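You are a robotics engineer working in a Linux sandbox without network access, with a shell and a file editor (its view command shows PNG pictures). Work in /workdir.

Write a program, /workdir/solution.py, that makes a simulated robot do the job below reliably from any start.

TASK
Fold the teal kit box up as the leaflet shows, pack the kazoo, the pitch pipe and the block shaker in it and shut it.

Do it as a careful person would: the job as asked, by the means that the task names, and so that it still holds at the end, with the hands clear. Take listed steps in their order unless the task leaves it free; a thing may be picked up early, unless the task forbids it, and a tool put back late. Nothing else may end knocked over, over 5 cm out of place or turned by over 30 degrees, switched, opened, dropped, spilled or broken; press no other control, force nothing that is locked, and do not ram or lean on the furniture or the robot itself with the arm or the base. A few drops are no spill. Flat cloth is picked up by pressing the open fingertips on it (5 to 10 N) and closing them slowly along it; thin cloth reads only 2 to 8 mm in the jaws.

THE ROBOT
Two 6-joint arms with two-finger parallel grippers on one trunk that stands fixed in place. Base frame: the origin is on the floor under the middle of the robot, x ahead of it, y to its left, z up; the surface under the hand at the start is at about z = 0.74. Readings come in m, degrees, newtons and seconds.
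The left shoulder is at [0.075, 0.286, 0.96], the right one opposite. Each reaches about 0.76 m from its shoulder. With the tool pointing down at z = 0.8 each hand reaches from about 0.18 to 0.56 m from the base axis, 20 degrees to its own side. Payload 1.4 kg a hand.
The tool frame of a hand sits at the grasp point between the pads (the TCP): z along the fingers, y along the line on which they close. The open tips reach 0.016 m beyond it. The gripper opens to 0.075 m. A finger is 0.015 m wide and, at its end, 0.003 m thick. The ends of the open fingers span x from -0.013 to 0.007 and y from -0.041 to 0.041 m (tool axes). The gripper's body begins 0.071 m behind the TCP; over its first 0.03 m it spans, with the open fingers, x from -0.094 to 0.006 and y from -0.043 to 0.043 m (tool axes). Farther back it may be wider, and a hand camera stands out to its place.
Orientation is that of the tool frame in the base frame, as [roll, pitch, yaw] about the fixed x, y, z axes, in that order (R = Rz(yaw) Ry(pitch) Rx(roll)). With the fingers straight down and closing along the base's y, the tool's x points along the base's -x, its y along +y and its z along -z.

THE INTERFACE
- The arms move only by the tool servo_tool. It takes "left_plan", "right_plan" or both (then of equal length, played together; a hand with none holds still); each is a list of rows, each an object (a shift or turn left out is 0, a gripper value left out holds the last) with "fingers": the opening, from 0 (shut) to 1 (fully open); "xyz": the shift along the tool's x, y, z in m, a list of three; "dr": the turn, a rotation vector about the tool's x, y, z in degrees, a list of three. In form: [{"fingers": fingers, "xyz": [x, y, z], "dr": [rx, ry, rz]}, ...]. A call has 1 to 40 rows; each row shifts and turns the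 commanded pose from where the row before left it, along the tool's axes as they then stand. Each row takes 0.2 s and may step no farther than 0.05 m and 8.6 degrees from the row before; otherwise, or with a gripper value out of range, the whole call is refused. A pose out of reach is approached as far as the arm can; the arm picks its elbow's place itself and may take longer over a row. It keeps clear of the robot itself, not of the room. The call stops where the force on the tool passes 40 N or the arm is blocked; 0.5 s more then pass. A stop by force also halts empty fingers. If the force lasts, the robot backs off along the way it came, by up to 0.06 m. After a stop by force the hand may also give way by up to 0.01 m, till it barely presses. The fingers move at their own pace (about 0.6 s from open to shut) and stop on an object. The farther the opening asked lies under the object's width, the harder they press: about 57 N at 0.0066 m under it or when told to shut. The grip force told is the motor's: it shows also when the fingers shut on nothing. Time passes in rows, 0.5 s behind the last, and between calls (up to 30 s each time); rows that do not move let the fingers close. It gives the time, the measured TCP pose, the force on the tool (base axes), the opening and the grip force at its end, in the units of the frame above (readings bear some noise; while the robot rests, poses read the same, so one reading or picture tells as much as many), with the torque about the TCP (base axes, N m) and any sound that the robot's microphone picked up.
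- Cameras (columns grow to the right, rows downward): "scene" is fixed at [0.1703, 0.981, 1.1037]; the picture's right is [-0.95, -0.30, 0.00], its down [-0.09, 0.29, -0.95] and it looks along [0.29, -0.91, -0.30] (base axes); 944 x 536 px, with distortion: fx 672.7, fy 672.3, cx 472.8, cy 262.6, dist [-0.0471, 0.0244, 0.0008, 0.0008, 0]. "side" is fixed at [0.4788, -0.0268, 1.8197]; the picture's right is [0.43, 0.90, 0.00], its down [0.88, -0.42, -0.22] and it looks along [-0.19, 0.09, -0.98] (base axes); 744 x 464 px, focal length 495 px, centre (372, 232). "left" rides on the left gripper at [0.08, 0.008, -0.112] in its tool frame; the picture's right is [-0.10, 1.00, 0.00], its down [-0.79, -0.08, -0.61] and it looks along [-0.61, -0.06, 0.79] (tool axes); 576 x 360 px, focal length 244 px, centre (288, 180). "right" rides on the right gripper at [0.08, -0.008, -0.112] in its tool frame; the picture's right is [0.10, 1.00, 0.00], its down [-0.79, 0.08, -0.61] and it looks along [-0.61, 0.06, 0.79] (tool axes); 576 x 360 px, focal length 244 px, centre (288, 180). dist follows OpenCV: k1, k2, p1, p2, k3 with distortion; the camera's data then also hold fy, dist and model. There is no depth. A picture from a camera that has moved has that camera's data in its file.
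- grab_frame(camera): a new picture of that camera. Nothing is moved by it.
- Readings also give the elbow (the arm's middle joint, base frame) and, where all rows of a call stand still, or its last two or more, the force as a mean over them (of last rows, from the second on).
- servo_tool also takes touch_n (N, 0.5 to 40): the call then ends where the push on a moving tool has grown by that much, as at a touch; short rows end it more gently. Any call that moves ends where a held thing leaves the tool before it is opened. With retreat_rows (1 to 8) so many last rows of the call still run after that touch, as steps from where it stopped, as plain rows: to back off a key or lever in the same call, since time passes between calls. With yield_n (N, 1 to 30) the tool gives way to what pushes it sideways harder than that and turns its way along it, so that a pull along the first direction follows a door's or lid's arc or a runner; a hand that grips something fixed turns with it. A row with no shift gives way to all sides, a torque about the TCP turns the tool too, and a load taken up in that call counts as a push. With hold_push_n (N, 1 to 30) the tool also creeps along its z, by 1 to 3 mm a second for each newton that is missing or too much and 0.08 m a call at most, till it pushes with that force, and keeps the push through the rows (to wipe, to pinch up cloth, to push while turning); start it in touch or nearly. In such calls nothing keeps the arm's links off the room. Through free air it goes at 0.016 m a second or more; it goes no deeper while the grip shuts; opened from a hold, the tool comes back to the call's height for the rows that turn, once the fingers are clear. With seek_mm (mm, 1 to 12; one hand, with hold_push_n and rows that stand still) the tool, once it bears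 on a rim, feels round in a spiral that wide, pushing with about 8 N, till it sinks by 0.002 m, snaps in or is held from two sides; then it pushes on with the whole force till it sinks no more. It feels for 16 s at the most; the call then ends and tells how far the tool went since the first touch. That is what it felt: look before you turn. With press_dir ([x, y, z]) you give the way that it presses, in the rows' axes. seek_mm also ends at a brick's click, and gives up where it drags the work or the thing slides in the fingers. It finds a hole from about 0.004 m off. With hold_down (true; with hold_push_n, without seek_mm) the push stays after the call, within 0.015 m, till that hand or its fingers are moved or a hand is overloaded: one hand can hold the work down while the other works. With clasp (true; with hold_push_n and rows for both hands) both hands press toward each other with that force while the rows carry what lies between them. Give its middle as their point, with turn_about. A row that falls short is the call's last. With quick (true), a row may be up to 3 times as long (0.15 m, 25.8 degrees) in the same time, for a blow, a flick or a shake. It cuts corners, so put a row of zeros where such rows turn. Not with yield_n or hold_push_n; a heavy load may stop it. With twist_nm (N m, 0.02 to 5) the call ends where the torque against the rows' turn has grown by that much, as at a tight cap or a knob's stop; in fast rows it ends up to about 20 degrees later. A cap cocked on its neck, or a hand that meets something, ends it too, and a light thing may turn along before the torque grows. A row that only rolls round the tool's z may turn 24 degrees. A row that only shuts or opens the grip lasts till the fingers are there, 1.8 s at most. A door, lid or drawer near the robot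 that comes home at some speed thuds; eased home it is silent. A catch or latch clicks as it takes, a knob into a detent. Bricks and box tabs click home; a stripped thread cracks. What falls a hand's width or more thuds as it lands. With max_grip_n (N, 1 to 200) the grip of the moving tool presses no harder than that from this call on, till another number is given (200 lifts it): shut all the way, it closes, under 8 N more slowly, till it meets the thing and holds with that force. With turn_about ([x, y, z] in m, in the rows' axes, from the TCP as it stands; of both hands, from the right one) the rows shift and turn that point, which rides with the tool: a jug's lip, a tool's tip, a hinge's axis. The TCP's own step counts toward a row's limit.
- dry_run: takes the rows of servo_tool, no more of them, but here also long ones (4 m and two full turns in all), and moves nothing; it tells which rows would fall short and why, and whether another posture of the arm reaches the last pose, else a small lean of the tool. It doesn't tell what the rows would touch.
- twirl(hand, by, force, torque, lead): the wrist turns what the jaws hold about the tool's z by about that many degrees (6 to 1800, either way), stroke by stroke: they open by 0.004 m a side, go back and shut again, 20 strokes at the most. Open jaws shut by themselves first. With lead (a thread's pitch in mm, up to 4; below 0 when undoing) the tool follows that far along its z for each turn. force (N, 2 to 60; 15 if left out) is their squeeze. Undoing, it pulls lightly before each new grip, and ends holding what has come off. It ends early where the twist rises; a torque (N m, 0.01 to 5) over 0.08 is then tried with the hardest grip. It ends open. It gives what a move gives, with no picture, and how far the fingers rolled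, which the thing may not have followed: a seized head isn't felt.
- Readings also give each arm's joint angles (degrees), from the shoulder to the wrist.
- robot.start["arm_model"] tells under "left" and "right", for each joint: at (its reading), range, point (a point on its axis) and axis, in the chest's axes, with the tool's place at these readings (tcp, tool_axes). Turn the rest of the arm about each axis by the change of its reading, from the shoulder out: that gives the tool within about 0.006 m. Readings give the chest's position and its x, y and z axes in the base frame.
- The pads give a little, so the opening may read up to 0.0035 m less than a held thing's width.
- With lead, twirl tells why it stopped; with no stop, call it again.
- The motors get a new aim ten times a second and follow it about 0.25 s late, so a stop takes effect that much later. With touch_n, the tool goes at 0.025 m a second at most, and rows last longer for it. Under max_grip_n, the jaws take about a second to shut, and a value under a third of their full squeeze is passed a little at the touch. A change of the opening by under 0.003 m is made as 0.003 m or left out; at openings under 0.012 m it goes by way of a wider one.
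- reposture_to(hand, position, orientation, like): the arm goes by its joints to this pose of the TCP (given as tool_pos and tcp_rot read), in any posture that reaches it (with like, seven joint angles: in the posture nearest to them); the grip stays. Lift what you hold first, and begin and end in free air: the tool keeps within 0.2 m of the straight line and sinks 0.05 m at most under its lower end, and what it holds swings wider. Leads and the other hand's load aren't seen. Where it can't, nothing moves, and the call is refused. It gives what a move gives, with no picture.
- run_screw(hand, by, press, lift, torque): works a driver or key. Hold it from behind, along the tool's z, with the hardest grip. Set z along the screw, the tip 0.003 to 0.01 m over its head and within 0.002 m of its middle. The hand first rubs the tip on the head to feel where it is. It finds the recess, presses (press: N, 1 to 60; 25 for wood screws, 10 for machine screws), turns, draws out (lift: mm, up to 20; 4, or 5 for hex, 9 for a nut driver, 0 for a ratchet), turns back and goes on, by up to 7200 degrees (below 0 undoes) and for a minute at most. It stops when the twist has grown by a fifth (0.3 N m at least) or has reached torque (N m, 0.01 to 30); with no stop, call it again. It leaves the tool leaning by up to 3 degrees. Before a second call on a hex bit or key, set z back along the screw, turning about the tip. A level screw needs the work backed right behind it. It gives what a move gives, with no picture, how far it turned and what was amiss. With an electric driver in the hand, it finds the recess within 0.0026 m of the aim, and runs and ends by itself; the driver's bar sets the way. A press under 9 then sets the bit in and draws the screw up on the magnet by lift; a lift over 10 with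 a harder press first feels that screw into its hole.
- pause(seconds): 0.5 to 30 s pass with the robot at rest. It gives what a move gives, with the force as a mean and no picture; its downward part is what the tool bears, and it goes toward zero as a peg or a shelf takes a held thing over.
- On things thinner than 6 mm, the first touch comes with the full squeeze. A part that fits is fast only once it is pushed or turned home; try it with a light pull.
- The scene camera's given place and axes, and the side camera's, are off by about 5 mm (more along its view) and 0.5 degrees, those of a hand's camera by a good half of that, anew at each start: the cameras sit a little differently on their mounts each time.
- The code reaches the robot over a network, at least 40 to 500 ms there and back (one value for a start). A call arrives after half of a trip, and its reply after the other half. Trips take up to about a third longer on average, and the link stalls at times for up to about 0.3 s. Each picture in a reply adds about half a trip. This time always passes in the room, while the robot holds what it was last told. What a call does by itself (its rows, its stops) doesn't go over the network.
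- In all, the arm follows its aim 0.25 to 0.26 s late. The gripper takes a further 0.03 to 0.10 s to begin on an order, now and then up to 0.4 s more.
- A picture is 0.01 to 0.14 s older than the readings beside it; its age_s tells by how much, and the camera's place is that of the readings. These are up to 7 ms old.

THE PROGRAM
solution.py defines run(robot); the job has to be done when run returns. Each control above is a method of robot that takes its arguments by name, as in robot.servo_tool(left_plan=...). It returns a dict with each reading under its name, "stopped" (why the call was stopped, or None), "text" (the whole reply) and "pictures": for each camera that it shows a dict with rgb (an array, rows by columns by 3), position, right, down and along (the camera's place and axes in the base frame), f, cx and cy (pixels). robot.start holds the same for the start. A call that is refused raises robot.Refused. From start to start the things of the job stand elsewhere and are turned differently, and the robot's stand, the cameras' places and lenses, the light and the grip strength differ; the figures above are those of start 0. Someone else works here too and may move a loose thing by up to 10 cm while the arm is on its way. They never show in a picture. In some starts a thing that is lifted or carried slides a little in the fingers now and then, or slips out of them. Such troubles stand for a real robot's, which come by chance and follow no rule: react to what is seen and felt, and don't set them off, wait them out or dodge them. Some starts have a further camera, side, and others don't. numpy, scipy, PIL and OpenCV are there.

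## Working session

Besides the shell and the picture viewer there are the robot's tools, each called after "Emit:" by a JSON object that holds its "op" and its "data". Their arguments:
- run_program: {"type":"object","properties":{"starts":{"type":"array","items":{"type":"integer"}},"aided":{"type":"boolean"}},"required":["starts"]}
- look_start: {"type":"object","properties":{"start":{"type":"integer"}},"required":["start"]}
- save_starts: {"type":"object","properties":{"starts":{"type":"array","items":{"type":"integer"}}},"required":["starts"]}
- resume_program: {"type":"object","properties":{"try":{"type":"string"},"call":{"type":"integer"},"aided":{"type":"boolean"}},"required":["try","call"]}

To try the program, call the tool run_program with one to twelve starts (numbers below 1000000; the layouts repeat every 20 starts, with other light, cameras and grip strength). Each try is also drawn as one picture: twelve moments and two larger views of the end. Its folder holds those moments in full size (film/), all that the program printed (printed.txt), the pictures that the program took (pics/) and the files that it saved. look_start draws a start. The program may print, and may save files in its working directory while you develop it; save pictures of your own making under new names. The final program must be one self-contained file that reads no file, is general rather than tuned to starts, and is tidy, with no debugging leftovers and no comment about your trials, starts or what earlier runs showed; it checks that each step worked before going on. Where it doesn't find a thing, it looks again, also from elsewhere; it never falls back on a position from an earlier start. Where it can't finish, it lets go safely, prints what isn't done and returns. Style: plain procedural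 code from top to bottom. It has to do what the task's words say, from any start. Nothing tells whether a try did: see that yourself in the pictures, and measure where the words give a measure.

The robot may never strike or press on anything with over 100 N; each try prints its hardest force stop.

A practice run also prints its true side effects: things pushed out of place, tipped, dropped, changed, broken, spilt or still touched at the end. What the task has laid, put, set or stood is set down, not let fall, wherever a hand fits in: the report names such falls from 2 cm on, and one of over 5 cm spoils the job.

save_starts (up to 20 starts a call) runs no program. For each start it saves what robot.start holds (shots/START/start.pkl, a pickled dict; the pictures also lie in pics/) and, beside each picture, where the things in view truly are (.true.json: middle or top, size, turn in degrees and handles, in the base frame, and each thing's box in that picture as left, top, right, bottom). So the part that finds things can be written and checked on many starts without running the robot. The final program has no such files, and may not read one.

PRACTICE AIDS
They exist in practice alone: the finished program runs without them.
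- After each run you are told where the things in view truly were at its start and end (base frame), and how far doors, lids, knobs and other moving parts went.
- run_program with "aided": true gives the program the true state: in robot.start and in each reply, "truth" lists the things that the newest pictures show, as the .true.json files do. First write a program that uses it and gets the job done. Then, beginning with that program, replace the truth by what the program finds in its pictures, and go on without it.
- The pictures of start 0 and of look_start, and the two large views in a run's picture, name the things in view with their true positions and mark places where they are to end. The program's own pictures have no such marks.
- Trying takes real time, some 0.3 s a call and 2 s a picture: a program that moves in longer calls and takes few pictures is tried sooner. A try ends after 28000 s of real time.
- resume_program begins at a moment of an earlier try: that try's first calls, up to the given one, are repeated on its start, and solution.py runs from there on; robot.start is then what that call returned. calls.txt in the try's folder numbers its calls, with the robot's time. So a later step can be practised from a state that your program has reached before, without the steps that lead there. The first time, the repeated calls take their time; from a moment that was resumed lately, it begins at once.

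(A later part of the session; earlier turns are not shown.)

```bash
cd /workdir && ls && wc -l src/*.py && cat src/a_core.py
```

```text
build.sh
cal1.py
cal2.py
cases.py
dev0.py
ed.py
exp.py
exp043.py
exp046.py
exp051.py
exp052.py
exp056.py
hand1.py
kin.py
kin0.py
lag.py
last.sh
lay.py
ll.sh
mont.py
my
off.py
pics
reach.py
rect.py
rmap.py
runs
shots
solution.py
src
start0
tab.py
tab2.py
tab3.py
tips.py
top.py
vis0.py
  355 src/a_core.py
  336 src/b_vis.py
  144 src/c_find.py
  335 src/d_fold.py
  233 src/e_pack.py
   70 src/f_main.py
  124 src/z_dev.py
 1597 total
import re
from itertools import product

import cv2
import numpy as np
from scipy.ndimage import map_coordinates
from scipy.spatial.transform import Rotation

HANDS = ('left', 'right')
MM = 0.001
TABLE_Z = 0.74
JOINTS = [0, 1, 3, 4, 5, 6]                               # the six real joints among the seven readings
FRICTION_LAG = np.array([0.25, 0.8, 0.35, 0.25, 0.4, 0.35])  # degrees by which a moving joint trails its aim
STIFFNESS = np.array([70, 68, 70, 16, 10, 10.0])          # N m per radian by which a joint is held off its aim
SAG = np.array([0, 0.05, 0.1, 0.25, 0.03, 0])             # degrees of unread give per N m of weight
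TIP = np.array([0, 0, 0.018])                             # fingertip in the tool frame
HAND_CORNERS = [np.array(corner) * MM for corner in product((-94, 100), (-50, 50), (-90, -200))]  # from the fingertips
UP = np.array([0, 0, 1.0])
NO_PUSH = np.zeros(3)
WORK_X, FRONT_Y, LID_Y = 365, 100, 30                     # mm: where the box is slid to fold its front, and then its lid

# What the program knows. est holds, per hand, six joint offsets (degrees) and the camera's
# shift (mm) and turn (degrees) on its mount, and then the box's x, y (mm) and yaw (degrees).
S = {}
CAL = {'left': slice(0, 12), 'right': slice(12, 24)}
BOX = slice(24, 27)


class Failed(Exception):
    """A step could not be done."""


# ---------------------------------------------------------------- geometry

def turn(v):
    """Rotation matrix of a rotation vector given in degrees."""
    return cv2.Rodrigues(np.radians(np.asarray(v, float)))[0]


def turn_of(R):
    """Rotation vector, in degrees, of a rotation matrix."""
    return Rotation.from_matrix(R).as_rotvec(degrees=True)


def unit(v):
    v = np.asarray(v, float)
    return v / np.linalg.norm(v)


def aim(yaw, lean=(0, 0)):
    """Tool orientation: fingers down, camera looking towards yaw, then turned about x and y by lean."""
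    return turn([lean[0], lean[1], 0]) @ turn([0, 0, yaw]) @ np.diag([-1.0, 1, -1])


def box_frame(est=None):
    """Origin (middle of the box's floor, on the table) and axes of the box; its +y points to the lid."""
    x, y, yaw = (S['est'] if est is None else est)[BOX]
    return np.array([x * MM, y * MM, TABLE_Z]), turn([0, 0, yaw])


def at(xyz, R, fingers=None, push=(0, 0, 0)):
    """A waypoint from the fingertips' place (mm), orientation, opening (mm) and push (N) in the box's frame."""
    origin, axes = box_frame()
    return origin + axes @ np.asarray(xyz, float) * MM, axes @ R, fingers, axes @ push


# ---------------------------------------------------------------- arms

def load_arm(start, hand):
    model = start['arm_model'][hand]
    chest, axes = np.array(start['chest position']), np.array(start['chest axes']).T
    return {'at': np.array(model['at'])[JOINTS], 'range': np.array(model['range'])[JOINTS],
            'point': np.array(model['point'])[JOINTS] @ axes.T + chest,
            'axis': np.array([axes @ unit(model['axis'][j]) for j in JOINTS]),
            'tcp': axes @ model['tcp'] + chest,
            'R': Rotation.from_matrix(axes @ np.array(model['tool_axes']).T).as_matrix()}


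def forward(hand, q):
    """TCP position and orientation, and the joints' points and axes, at the joint angles q."""
    arm = S['arm'][hand]
    R, t, points, axes = np.eye(3), np.zeros(3), [], []
    for point, axis, angle in zip(arm['point'], arm['axis'], q - arm['at']):
        points.append(R @ point + t)
        axes.append(R @ axis)
        Q = turn(axis * angle)
        t, R = R @ (point - Q @ point) + t, R @ Q
    return R @ arm['tcp'] + t, R @ arm['R'], np.array(points), np.array(axes)


def inverse(hand, p, R, q, limits=None):
    """Joint angles near q for a TCP pose, and by how much (m) they miss it."""
    limits = S['arm'][hand]['range'] + [-2, 2] if limits is None else limits
    q = np.array(q, float)
    for _ in range(40):
        here, axes_here, points, axes = forward(hand, q)
        miss = np.r_[p - here, 0.1 * np.radians(turn_of(R @ axes_here.T))]
        if np.linalg.norm(miss) < 2e-5:
            break
        J = np.r_[np.cross(axes, here - points).T, 0.1 * axes.T]
        step = np.degrees(np.linalg.solve(J.T @ J + 1e-5 * np.eye(6), J.T @ miss))
        q = np.clip(q + step * min(1, 15 / (abs(step).max() + 1e-9)), limits[:, 0], limits[:, 1])
    return q, np.linalg.norm(miss)


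def offsets(hand, q, est=None):
    """True joint angles less the read ones: a fixed part and the give under the arm's weight."""
    p, R, points, axes = forward(hand, q)
    weights = [((points[1] + points[2]) / 2, 13, 2), ((points[2] + points[3]) / 2, 10, 3),
               (points[4], 5, 4), (p + R @ [-0.044, 0, -0.12], 10, 6)]
    torque = np.zeros(6)
    for where, newtons, joints in weights:
        arms = where - points[:joints]
        torque[:joints] += newtons * (arms[:, 0] * axes[:joints, 1] - arms[:, 1] * axes[:joints, 0])
    return (S['est'] if est is None else est)[CAL[hand]][:6] + SAG * torque


def read_pose(hand):
    reply = S['reply']
    return (np.array(reply[hand + '_tool_pos']),
            Rotation.from_euler('xyz', reply[hand + '_tcp_rot'], degrees=True).as_matrix())


def read_joints(hand):
    return inverse(hand, *read_pose(hand), np.array(S['reply'][hand + '_joint angles'])[JOINTS])[0]


def tip_pose(hand):
    """Where the fingertips truly are, in the base frame."""
    q = read_joints(hand)
    p, R = forward(hand, q + offsets(hand, q))[:2]
    return p + R @ TIP, R


def tip_in_box(hand):
    origin, axes = box_frame()
    return (tip_pose(hand)[0] - origin) @ axes / MM


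def gap_of(hand):
    return S['reply'][hand + '_finger_gap'] / MM


def joints_for(hand, p, R, q):
    """The joint readings at which the fingertips truly have this pose."""
    shift = offsets(hand, q)
    true, miss = inverse(hand, p - R @ TIP, R, q + shift, S['arm'][hand]['range'] + shift[:, None] + [1.5, -1.5])
    return true - offsets(hand, true), miss


def take_up(hand):
    """Start counting the hand's commands from where it stands."""
    q = read_joints(hand)
    S['hand'][hand] = {'command': read_pose(hand), 'goal': tip_pose(hand), 'push': NO_PUSH, 'q': q,
                       'lead': np.zeros(6), 'travels': 0}


def resync(hand, gain):
    """In free air, take this share of the joints' error for an error in where the command lies; tell it as joint angles."""
    state = S['hand'][hand]
    aimed = state['q'] + FRICTION_LAG * state['lead'] + gain * (read_joints(hand) - state['q'])
    state['command'] = forward(hand, aimed)[:2]
    return aimed


def begin(robot):
    S.update(robot=robot, reply=robot.start, hand={}, est=np.zeros(27), angles={}, landing={}, clicks=0, items={},
             mounted=[], arm={hand: load_arm(robot.start, hand) for hand in HANDS}, **{'taken from': None})
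    spread = [1.0, 1.5, 1.8, 2.2, 2.2, 3.5, 3, 3, 3, 0.3, 0.3, 0.3]
    S['cov'] = np.diag(np.square(spread + spread + [30, 30, 8.0]))
    for hand in HANDS:
        take_up(hand)


def row_to(hand, q, fingers):
    """The row that takes the hand's command to the joint angles q."""
    state = S['hand'][hand]
    p0, R0 = state['command']
    p, R = forward(hand, q)[:2]
    row = {'xyz': (R0.T @ (p - p0)).tolist(), 'dr': turn_of(R0.T @ R).tolist()}
    if fingers is not None:
        row['fingers'] = float(np.clip(fingers / 75, 0, 1))
    state['command'] = p, R
    return row


def step_to(hand, q, fingers, push):
    """The row to the joint angles q, with each joint aimed ahead by what friction and the push hold it back."""
    state = S['hand'][hand]
    p, R, points, axes = forward(hand, q + offsets(hand, q))
    give = np.degrees(np.cross(axes, p + R @ TIP - points) @ push / STIFFNESS)
    state['lead'] = np.clip(state['lead'] + (q - state['q']) / 0.2, -1, 1)
    state.update(q=q, goal=(p + R @ TIP, R), push=push)
    return row_to(hand, q + FRICTION_LAG * state['lead'] + give, fingers)


def solve(hand, poses):
    """Joint angles and openings along these fingertip poses."""
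    q, path = S['hand'][hand]['q'], []
    for p, R, fingers, push in poses:
        q, miss = joints_for(hand, p, R, q)
        if miss > 0.004:
            raise Failed(f'the {hand} hand cannot reach {p.round(3).tolist()}')
        path.append((q, fingers, push))
    return path


def play(paths, grip=None):
    """Send joint paths of equal length, 40 rows to a call."""
    for first in range(0, len(next(iter(paths.values()))), 40):
        send({hand: [step_to(hand, *row) for row in path[first:first + 40]] for hand, path in paths.items()}, grip)


def travel(hand, *waypoints):
    """Go through free air by the joints."""
    q0, path = S['hand'][hand]['q'], []
    for q, fingers, push in solve(hand, waypoints):
        n = int(np.ceil(max(np.linalg.norm((q - q0) * [1.2, 1.2, 1, 0, 0, 0]) / 3.5, abs(q - q0).sum() / 8, abs(q - q0).max() / 5.5, 0.1)))
        path += [(q0 + (q - q0) * i / n, fingers, push) for i in range(1, n + 1)]
        q0 = q
    play({hand: path})
    S['hand'][hand]['travels'] += 1
    resync(hand, max(0.2, 1 / S['hand'][hand]['travels']))


def move(step=30, angle=6, rest=0, grip=None, **paths):
    """Move one hand or both together through waypoints (position, orientation, opening in mm or None)."""
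    legs = max(len(path) for path in paths.values())
    last = {hand: (*S['hand'][hand]['goal'], S['hand'][hand]['push']) for hand in paths}
    poses = {hand: [] for hand in paths}
    for k in range(legs):
        ends = {hand: path[min(k, len(path) - 1)] for hand, path in paths.items()}
        turns = {hand: turn_of(last[hand][1].T @ ends[hand][1]) for hand in paths}
        n = int(np.ceil(max(max(np.linalg.norm(ends[hand][0] - last[hand][0]) / MM / step,
                                np.linalg.norm(turns[hand]) / angle,
                                np.linalg.norm(ends[hand][3] - last[hand][2]) / 3, 0.1) for hand in paths)))
        for hand, (p, R, fingers, push) in ends.items():
            p0, R0, push0 = last[hand]
            poses[hand] += [(p0 + (p - p0) * s, R0 @ turn(turns[hand] * s), fingers, push0 + (push - push0) * s)
                            for s in np.arange(1, n + 1) / n]
            last[hand] = p, R, push
    play({hand: solve(hand, poses[hand] + poses[hand][-1:] * rest) for hand in paths}, grip)


def listen(reply):
    """Keep a call's readings, and count the clicks that it heard."""
    S['reply'] = reply
    S['clicks'] += sum(line.count('click') for line in reply['text'].splitlines() if 'heard' in line)
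    return reply


def send(rows, grip=None):
    limit = {} if grip is None else {'max_grip_n': grip}
    try:
        reply = listen(S['robot'].servo_tool(**{hand + '_plan': plan for hand, plan in rows.items()}, **limit))
        trouble = reply['stopped'] or ('out of reach' in reply['text'] and 'out of reach')
    except S['robot'].Refused as why:
        trouble = why
    if trouble:
        for hand in rows:
            take_up(hand)
        raise Failed(f'a move was cut short ({trouble})')


def wait(seconds):
    listen(S['robot'].pause(seconds=seconds))


def settle(hand):
    """In free air, trim the command till the fingertips stand as near their goal as the sticking joints allow."""
    state = S['hand'][hand]
    for _ in range(3):
        if np.linalg.norm(tip_pose(hand)[0] - state['goal'][0]) < 2.5 * MM:
            break
        error, aimed = state['q'] - read_joints(hand), resync(hand, 0.6)
        state['lead'] = np.where(abs(error) > 0.35, np.sign(error), state['lead'])
        change = state['q'] + FRICTION_LAG * state['lead'] - aimed
        send({hand: [row_to(hand, aimed + share * change, None) for share in (0.3, 0.6, 0.85, 1)]})


def close_on(hand, newtons):
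    """Shut the fingers with this force, and tell the opening (mm) at which they stop."""
    for _ in range(3):
        before = gap_of(hand)
        send({hand: [{'fingers': 0}]}, newtons)
        if abs(gap_of(hand) - before) < 0.5:
            break
    return gap_of(hand)


def outward(hand, p):
    """The level direction from the arm's base to a place."""
    return unit([*(p - S['arm'][hand]['point'][0])[:2], 0])


def clears_trunk(hand, p, R):
    """Whether the hand keeps clear of the robot's own body in this pose; near it, the robot is asked."""
    if min((p + R @ corner)[0] for corner in HAND_CORNERS) > 0.24:
        return True
    state = S['hand'][hand]
    command, q = state['command'], joints_for(hand, p - [0.01, 0, 0.004], R, state['q'])[0]
    rows = [row_to(hand, state['q'] + (q - state['q']) * i / 9, 75) for i in range(1, 10)]
    state['command'] = command
    return not re.search(r'short: row [\d, ]*9', S['robot'].dry_run(**{hand + '_plan': rows})['text'])


def reaches(hand, p, R):
    """Whether the arm takes this pose with room to spare, neither stretched nor cramped."""
    wrist = p - 0.2 * R[:, 2] - S['arm'][hand]['point'][0]
    return (np.linalg.norm(wrist[:2]) > 0.22
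            and joints_for(hand, p + 0.012 * outward(hand, p), R, S['hand'][hand]['q'])[1] < 0.0005
            and clears_trunk(hand, p, R))


def leant(hand, places, R):
    """The orientation R, leant to or from the arm's base as little as lets it reach all these places."""
    across = np.cross(outward(hand, np.mean(places, 0)), UP)
    for lean in sorted(range(-44, 70, 4), key=abs):
        if all(reaches(hand, p, turn(across * lean) @ R) for p in places):
            return turn(across * lean) @ R
    raise Failed(f'the {hand} hand cannot reach {places[0].round(3).tolist()}')


def tipped(hand, waypoints):
    """The least turn, about the line on which the fingers close, that brings these waypoints within reach."""
    for degrees in (0, -5, 5, -10, 10, -15, 15, -20, 20, -25, -30):
        if all(reaches(hand, p, R @ turn([0, degrees, 0])) for p, R, *_ in waypoints):
            return turn([0, degrees, 0])
    raise Failed(f'the {hand} hand cannot reach {waypoints[0][0].round(3).tolist()}')


def lift(hand, height=75, fingers=None):
    """Take the push off and go straight up till the fingertips are at least this high."""
    p, R = S['hand'][hand]['goal']
    above = np.r_[p[:2], max(p[2], TABLE_Z + height * MM)]
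    move(step=15, grip=200, **{hand: [(p, R, fingers, NO_PUSH), (above, leant(hand, [above], R), fingers, NO_PUSH)]})


def park(hand):
    """Take a hand up and out to its own side."""
    side = 1 if hand == 'left' else -1
    p = S['hand'][hand]['goal'][0]
    if p[2] < TABLE_Z + 0.07:
        lift(hand, 90)
    travel(hand, (np.array([0.3, side * 0.42, 0.99]), aim(side * 15), 0, NO_PUSH))


def hold_down(hand, xyz, R, newtons=13):
    """Press the shut fingertips on a spot of the box, and leave them there."""
    places = [at(np.add(xyz, (0, 0, z)), R)[0] for z in (75, 10, 0)]
    R = leant(hand, places, at(xyz, R)[1])
    travel(hand, (places[0], R, 0, NO_PUSH))
    move(step=15, **{hand: [(places[1], R, 0, NO_PUSH)]})
    settle(hand)
    move(step=3, **{hand: [(places[2], R, 0, -push * UP) for push in (0, 1.5, 3, 3, 4.5, newtons)]})
```

```bash
cd /workdir && cat src/d_fold.py
```

```text
# ---------------------------------------------------------------- folding

ROLL = 34            # degrees by which the hand rolls about its inner fingertip in a pinch
# Flaps that are raised from the table: the hand, its yaw, the crease that it works at, the middle of the free edge,
# how far inside the crease it pins the card (mm), the angle to bend to, and the angle at which the flap must stay.
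FLAPS = {'far side': ('left', -90, 'far side', (126.6, 0), 30, 133, 72),
         'near side': ('left', -90, 'near side', (-126.6, 0), 30, 133, 72),
         'inner wall': ('right', 0, 'wall top', (-15, -180.8), 30, 135, 68),
         'far wing': ('left', -90, 'far wing', (113.5, 226), 34, 158, 86),
         'near wing': ('left', -90, 'near wing', (-113.5, 226), 34, 158, 86),
         'lid flap': ('left', 0, 'lid flap', (0, 331.2), 30, 115, 52)}
# Ears: the hand that sweeps them round, and its yaw.
EARS = {'near front ear': ('right', -45), 'far front ear': ('right', -60),
        'near back ear': ('left', 50), 'far back ear': ('left', 65)}


def slide_once(goal, spots):
    """Press a fingertip of each hand on its spot of the card, and slide the box towards goal (x, y, yaw)."""
    first = S['est'][BOX].copy()

    def tip(hand, share, height=0):
        origin, axes = box_frame(np.r_[np.zeros(24), first + share * (goal - first)])
        return origin + axes @ [*spots[hand], 1 + height] * MM

    leans = {hand: leant(hand, [tip(hand, share, height) for share in (0, 1) for height in (0, 75)], R)
             for hand, R in (('left', aim(0, (-12, 0))), ('right', aim(20, (25, 0))))}
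    for hand in HANDS:
        travel(hand, (tip(hand, 0, 75), leans[hand], 0, NO_PUSH))
    move(step=20, **{hand: [(tip(hand, 0, 12), leans[hand], 0, NO_PUSH)] for hand in HANDS})
    move(step=3, **{hand: [(tip(hand, 0), leans[hand], 0, -push * UP) for push in (0, 1.5, 3, 3, 6)] for hand in HANDS})
    landed = {hand: (tip_pose(hand)[0] - tip(hand, 0)) * [1, 1, 0] for hand in HANDS}
    ways = {hand: unit(tip(hand, 1) - tip(hand, 0)) for hand in HANDS}
    move(step=5, rest=2, **{hand: [(tip(hand, share) + landed[hand], leans[hand], 0, 3 * ways[hand] - 6 * UP)
                                   for share in np.linspace(0, 1, 5)] for hand in HANDS})
    for _ in range(3):
        lags = {hand: (tip(hand, 1) + landed[hand] + 0.004 * ways[hand] - tip_pose(hand)[0]) * [1, 1, 0] for hand in HANDS}
        if max(lags[hand] @ ways[hand] for hand in HANDS) < 0.0025:
            break
        move(step=2, rest=1, **{hand: [(S['hand'][hand]['goal'][0] + np.clip(lags[hand], -0.008, 0.008), leans[hand], 0,
                                        S['hand'][hand]['push'])] for hand in HANDS})
    ends = {hand: np.r_[tip_pose(hand)[0][:2], tip(hand, 1)[2]] for hand in HANDS}
    move(step=12, **{hand: [(ends[hand] + height * MM * UP, leans[hand], 0, -push * UP)
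                            for height, push in ((0, 6), (0, 0), (75, 0))] for hand in HANDS})
    S['est'][BOX] = first + 0.95 * (goal - first)
    box_may_have_moved(5 + 0.1 * np.linalg.norm((goal - first)[:2]), 3)


def slide_box(goal, left, right):
    """Slide the box till it stands near goal (x, y, yaw), with the hands on the card's middle line at these y."""
    for slack in (1, 1, 1.3, 1.6, 2, 2):
        look_over_box()
        if (abs(goal - S['est'][BOX]) < slack * np.array([7, 18, 3.5])).all():
            return
        x = np.clip(330 - min(goal[0], S['est'][BOX][0]), -20, 45)
        slide_once(np.array(goal, float), {'left': (max(x, 10), left), 'right': (x, right)})
        park('right')
    raise Failed('the box does not slide to where it can be folded')


def pinch(name):
    """One stroke that pins a panel with one fingertip and bends its flap up with the other.

    The outer pad takes the flap's edge and the hand rolls about the inner fingertip. Each stroke leaves the flap
    steeper; once its edge slides up the pad, closing the fingers lays it over. The card sets while it is held.
    """
    hand, yaw, crease, middle, inside, top, _ = FLAPS[name]
    axis = np.array([*PANELS[crease][2], 0.0])
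    inward = np.cross(axis, UP)
    depth = (np.array([*PANELS[crease][1], 0]) - [*middle, 0]) @ inward
    hinge = np.array([*middle, 2.0]) + depth * inward
    edge = on_panel(name, (*middle, 0))
    outside, high = max(0, (hinge - edge) @ inward), edge[2]
    inside = min(inside if high > 6 else 26, 67 - outside)
    wide = min(75, inside + outside + 9 + high / 5)
    cos = np.cos(np.radians(ROLL))
    R = aim(yaw) @ tipped(hand, [at(hinge + (inside - wide / 2) * inward + z * UP, aim(yaw)) for z in (0, 70)])

    def pose(roll, gap, order, push=20, z=0, side=0):
        Q = turn(axis * roll)
        pin = hinge + (inside + S['landing'].get(name, 0)) * inward + (z + 7 * abs(R[2, 0])) * UP
        return at(pin - Q @ inward * gap / 2, Q @ R, order, side * inward - push * UP)

    def go(*poses, **how):
        move(**how, **{hand: poses})

    def pinned():
        closing = box_frame()[1].T @ tip_pose(hand)[1][:, 1]
        return (tip_in_box(hand) - hinge) @ inward + abs(closing @ inward) * gap_of(hand) / 2

    def gap_at(degrees):
        if degrees < 90 + ROLL:
            return (pinned() - 2.5) * cos + depth * np.cos(np.radians(degrees - ROLL))
        slope = np.radians(176 - degrees)
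        return ((pinned() - 2.5) * np.sin(slope) - CARD / 2 * np.cos(slope)) / np.sin(slope + np.radians(ROLL))

    go(pose(-2, wide, wide, 0, high + 20), pose(-2, wide, wide, 0, 7), step=15, grip=200)
    for again in (True, False):
        settle(hand)
        go(*(pose(-2, wide, wide, push, -1) for push in (0, 1.5, 3, 4.5)), pose(-2, wide, wide, 15), step=3)
        miss = inside - pinned()
        if not again or abs(miss) < 3.5:
            break
        lifted = [pose(-2, wide, wide, 0), pose(-2, wide, wide, 0, 7)]
        S['landing'][name] = np.clip(S['landing'].get(name, 0) + 0.7 * miss, -7, 7)
        go(*lifted, pose(-2, wide, wide, 0, 7), step=3)
    steep = inside * cos + 0.5 * depth
    go(pose(-2, max(steep, inside + outside), steep, 16), step=2.5, grip=15 if high < 6 else 8, rest=4)
    rolls = np.r_[np.arange(-1.2, 4, 0.8), np.arange(4, ROLL + 0.1, 1.5)] if high < 12 else np.arange(1, ROLL + 0.1, 3)
    gaps = inside * np.cos(np.radians(rolls)) + np.sqrt(np.maximum(0, depth ** 2 - (high + inside * np.sin(np.radians(rolls))) ** 2))
    poses = [pose(roll, max(steep, gap), steep, side=2) for roll, gap in zip(rolls, gaps)]
    firm = 11 if high < 6 else 0
    if firm:
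        go(*poses[:firm])
    go(*poses[firm:], grip=8, rest=3)
    if gap_of(hand) < steep + 2 and high > 10:
        upright = gap_at(min(top, 115))
        go(pose(ROLL, upright, upright, side=2), step=1, rest=4)
        if gap_of(hand) < upright + 3 and top > 115 and pinned() > inside - 7:
            go(pose(ROLL, gap_at(top), None, side=2), step=2)
            send({hand: [{'fingers': gap_at(top) / 75}] + [{}] * 6}, 13)
        wait(6)
    wait(7)
    go(*(pose(ROLL, gap, gap, 12) for gap in np.linspace(gap_of(hand), wide, 6)[1:]),
       pose(ROLL, wide, wide, 0), pose(ROLL, wide, wide, 0, 15), pose(0, wide, wide, 0, 70), step=8, grip=200)
    box_may_have_moved(4, 1)


def raise_flap(name):
    """Pinch a flap till it stays upright by itself; the other hand has to hold the box."""
    hand, yaw, crease, (x, y), _, _, enough = FLAPS[name]
    view = (0.6 * x, y) if yaw else (x, y - 55 * np.sign(y))
    for _ in range(10):
        look(hand, at((*view, 80), aim(yaw)), crease)
        if angle(crease) >= enough:
            return
        pinch(name)
    raise Failed(f'the {name} does not stay up')


def stands(name):
    return angle(FLAPS[name][2]) >= FLAPS[name][-1]


def sweep_ear(name, past):
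    """Sweep an ear round with the shut fingers, well past its place, and keep it there till it sets."""
    hand, yaw = EARS[name]
    across, along = np.sign(np.mean(PANELS[name][3], 0))
    radius = np.ptp(np.array(PANELS[name][3])[:, 1]) - 19

    def spot(degrees, clear=0, above=0):
        point = (across * (81.5 + 18), PANELS[name][1][1] + along * radius, -8 - clear)
        return at(on_panel(name, point, {**S['angles'], name: degrees}) + above * UP, aim(yaw))[0]

    start = min(angle(name), 75)
    R = leant(hand, [spot(start, 22, 50), spot(90), spot(140)], at((0, 0, 0), aim(yaw))[1])
    travel(hand, (spot(start, 22, 50), R, 0, NO_PUSH))
    move(step=10, **{hand: [(spot(start, 22), R, 0, NO_PUSH)]})
    move(step=6, **{hand: [(spot(degrees), R, 0, NO_PUSH) for degrees in np.linspace(start, past, 15)]})
    wait(12)
    move(step=10, **{hand: [(p, R, 0, NO_PUSH) for p in [*map(spot, (140, 125, 110, 95, 80)), spot(72, 5)]]})
    lift(hand)


def look_at_ears(names):
    """Measure a pair of ears from the middle line of the box."""
    if EARS[names[0]][0] == 'left':
        look('left', at((0, 100, 110), aim(-80, (-10, 0))), *names)
    else:
        look('right', at((0, -100, 110), aim(85, (15, 0))), *names)


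def fold_ears(names, enough):
    """Sweep these ears till each stays in by itself; the other hand has to hold the box."""
    for past in (156, 162, 168):
        for name in names:
            if angle(name) < enough:
                sweep_ear(name, past)
                S['angles'][name] = 80
        look_at_ears(names)
        if min(angle(name) for name in names) >= enough:
            break
    if min(angle(name) for name in names) < enough - 12:
        raise Failed('an ear does not stay in')


def leant_away(hand):
    """An orientation for looking at the box that keeps clear of the other hand."""
    return aim(0, (-10 if hand == 'left' else 15, 0))


def pull_front_wall():
    """Take the inner wall by its faces, pull the front wall upright by it, and keep it so till the crease sets."""
    def pose(wall, bent, gap=0, depth=30, push=(0, 0)):
        folded = {'front wall': wall, 'wall top': 0.85 * bent, 'inner wall': 0.15 * bent}
        return at(on_panel('inner wall', (-15, -180.8 + depth, 0), folded), aim(0, (90 - wall - bent, 0)), gap, (0, *push))

    wall, bent = angle('front wall'), angle('wall top', 'inner wall')
    travel('right', pose(wall, bent, 45, -25))
    move(step=10, right=[pose(wall, bent, 45)])
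    settle('right')
    if not 0.7 < close_on('right', 30) < 8:
        raise Failed('the fingers missed the inner wall')
    move(step=5, right=[pose(wall + (90 - wall) * s, bent * (1 - s), push=(5 * s, 3 - 2 * s)) for s in np.linspace(0.125, 1, 8)])
    wait(8)
    move(step=8, right=[pose(70, 20), pose(52, 38), pose(52, 38, 45), pose(52, 38, 45), pose(52, 38, 45, -20)])


def roll_inner_wall():
    """Push the inner wall over with one finger, bring the other up behind the front wall, and squeeze."""
    def pose(y, z, lean, gap, push=(0, 0), order=None):
        R = aim(0, (lean, 0))
        return at(np.array([-15, y, z]) - R[:, 1] * gap / 2, R, gap if order is None else order, (0, *push))

    move(step=12, grip=200, right=[pose(-145, 112, 15, 45), pose(-140, 66, 15, 45)])
    move(step=5, angle=3, right=[pose(-115, 68, 15, 50, (1, 0)), pose(-93, 71, 15, 50, (1, 0)), pose(-78, 66, 12, 50, (1, -1)),
                                 pose(-68, 57, 6, 50, (0, -3)), pose(-65, 46, 0, 50, (0, -5))])
    for y, z, lean, gap, down in ((-62, 28, 0, 46, 6), (-64, 22, 0, 23, 6), (-64, 20, 0, 34, 6), (-68, 18, 0, 19, 5),
                                  (-68, 17, 0, 29, 4), (-69, 18, -3, 19, 1)):
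        move(step=4, angle=3, rest=1, right=[pose(y, z, lean, gap, (0, -down))])
    move(step=4, angle=2, grip=30, rest=3, right=[pose(-72, 19, -3, 17, order=8), pose(-76, 19, -3, 12, order=6)])
    wait(5)
    move(rest=2, right=[pose(-78, 18, 0, 10, order=60)])
    lift('right', 100)


def raise_sides():
    """Slide the blank to where both hands work well, and bend its sides up."""
    for name, x in (('far side', min(WORK_X, S['room'] - 152)), ('near side', min(WORK_X, S['room'] - 128))):
        if not stands(name):
            slide_box((x, FRONT_Y, 0), 115, -115)
            hold_down('right', (0, -140, 2), aim(0, (30, 0)))
            raise_flap(name)
            park('right')


def fold_front_ears():
    look_over_box()
    hold_down('left', (0, 120, 2), aim(-10, (-15, 0)))
    fold_ears(['near front ear', 'far front ear'], 74)
    park('left')


def fold_back_ears():
    look('right', at((0, -110, 110), leant_away('right')))
    hold_down('right', (0, -120, 2), aim(0, (20, 0)))
    fold_ears(['near back ear', 'far back ear'], 66)
    park('right')


def raise_front_wall():
    """Bend the inner wall up as a handle, and pull the front wall up by it."""
    if angle('front wall') < 35:
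        look_over_box()
        hold_down('left', (0, 110, 2), aim(-10, (-25, 0)))
        raise_flap('inner wall')
        lift('left')
        hold_floor()
        pull_front_wall()
        S['angles'].update({'front wall': 45, 'wall top': 25, 'inner wall': 20})


def hold_floor():
    hold_down('left', (-10, 25, 2), aim(0, (-35, 0)))


def lock_front_wall():
    """Roll the inner wall over the ears, and press till both tabs click into their slots."""
    if S['hand']['left']['push'][2] > -5:
        hold_floor()
    roll_inner_wall()
    park('left')
    for x in (-5, -45, 45):
        hold_down('right', (x, -81, 46), aim(80), 15)
        wait(0.5)
        lift('right', 90)
        if S['clicks'] >= 2:
            S['angles'].update({'front wall': 89.5, 'wall top': 81.5, 'inner wall': 97.5, 'near side': 89, 'far side': 89,
                                'near front ear': 90, 'far front ear': 90})
            park('right')
            return
    raise Failed("the inner wall's tabs do not click into their slots")


def raise_wings_and_flap():
    """Slide the box to where its lid is in good reach, and bend the lid's wings and flap up."""
    for name, margin in (('far wing', 140), ('near wing', 100), ('lid flap', 100)):
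        if not stands(name):
            slide_box((min(WORK_X + 10, S['room'] - margin), LID_Y, 0), 180, -20)
            hold_down('right', (0, -20, 3), aim(0, (30, 0)))
            raise_flap(name)
            park('right')


def hold_front_wall():
    hold_down('right', (0, -81, 47), aim(0, (40, 0)))


def square_back_ears():
    """With the sides locked upright, bend the back ears in till they let the back wall come up."""
    names = ['near back ear', 'far back ear']
    look_at_ears(names)
    if min(angle(name) for name in names) < 86:
        hold_front_wall()
        fold_ears(names, 86)


def raise_back_wall():
    """Take the lid by its flap and swing it upright, drawn straight with the back wall so that only their crease bends."""
    def pose(wall, gap=0, depth=9, pull=0, flap=None):
        flap = bent - wall / 2 if flap is None else flap
        way = np.array([0, np.cos(np.radians(wall)), np.sin(np.radians(wall))])
        return at(on_panel('lid flap', (0, 295.2 + depth, 0), {'back wall': wall, 'lid flap': flap}) + pull * way,
                  turn([wall + flap - 90, 0, 0]) @ aim(0, (0, -min(35, 15 + wall / 3))), gap, pull * way)

    for _ in range(3):
        look('left', at((0, 250, 150), aim(0)), 'back wall', 'lid flap')
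        start, bent = max(0, angle('back wall')), max(angle('lid flap'), 60)
        if start > 28:
            lift('right', 90)
            return
        lift('right', 75)
        hold_down('right', (0, -20, 3), aim(0, (30, 0)), 14)
        travel('left', pose(start, 50, 60))
        move(step=10, left=[pose(start, 50)])
        settle('left')
        if close_on('left', 25) < 0.7:
            raise Failed("the fingers missed the lid's flap")
        move(step=6, angle=3, left=[pose(wall, pull=min(1.5, wall / 10)) for wall in np.linspace(start + 5, 90, 10)])
        wait(12)
        move(step=8, left=[pose(wall, pull=1) for wall in (80, 70, 60, 50)] + [pose(45, flap=50)]
             + [pose(45, 45, flap=50)] * 3 + [pose(45, 45, 60, flap=50)])
        S['angles']['back wall'] = 40
    raise Failed('the back wall does not stay up')
```

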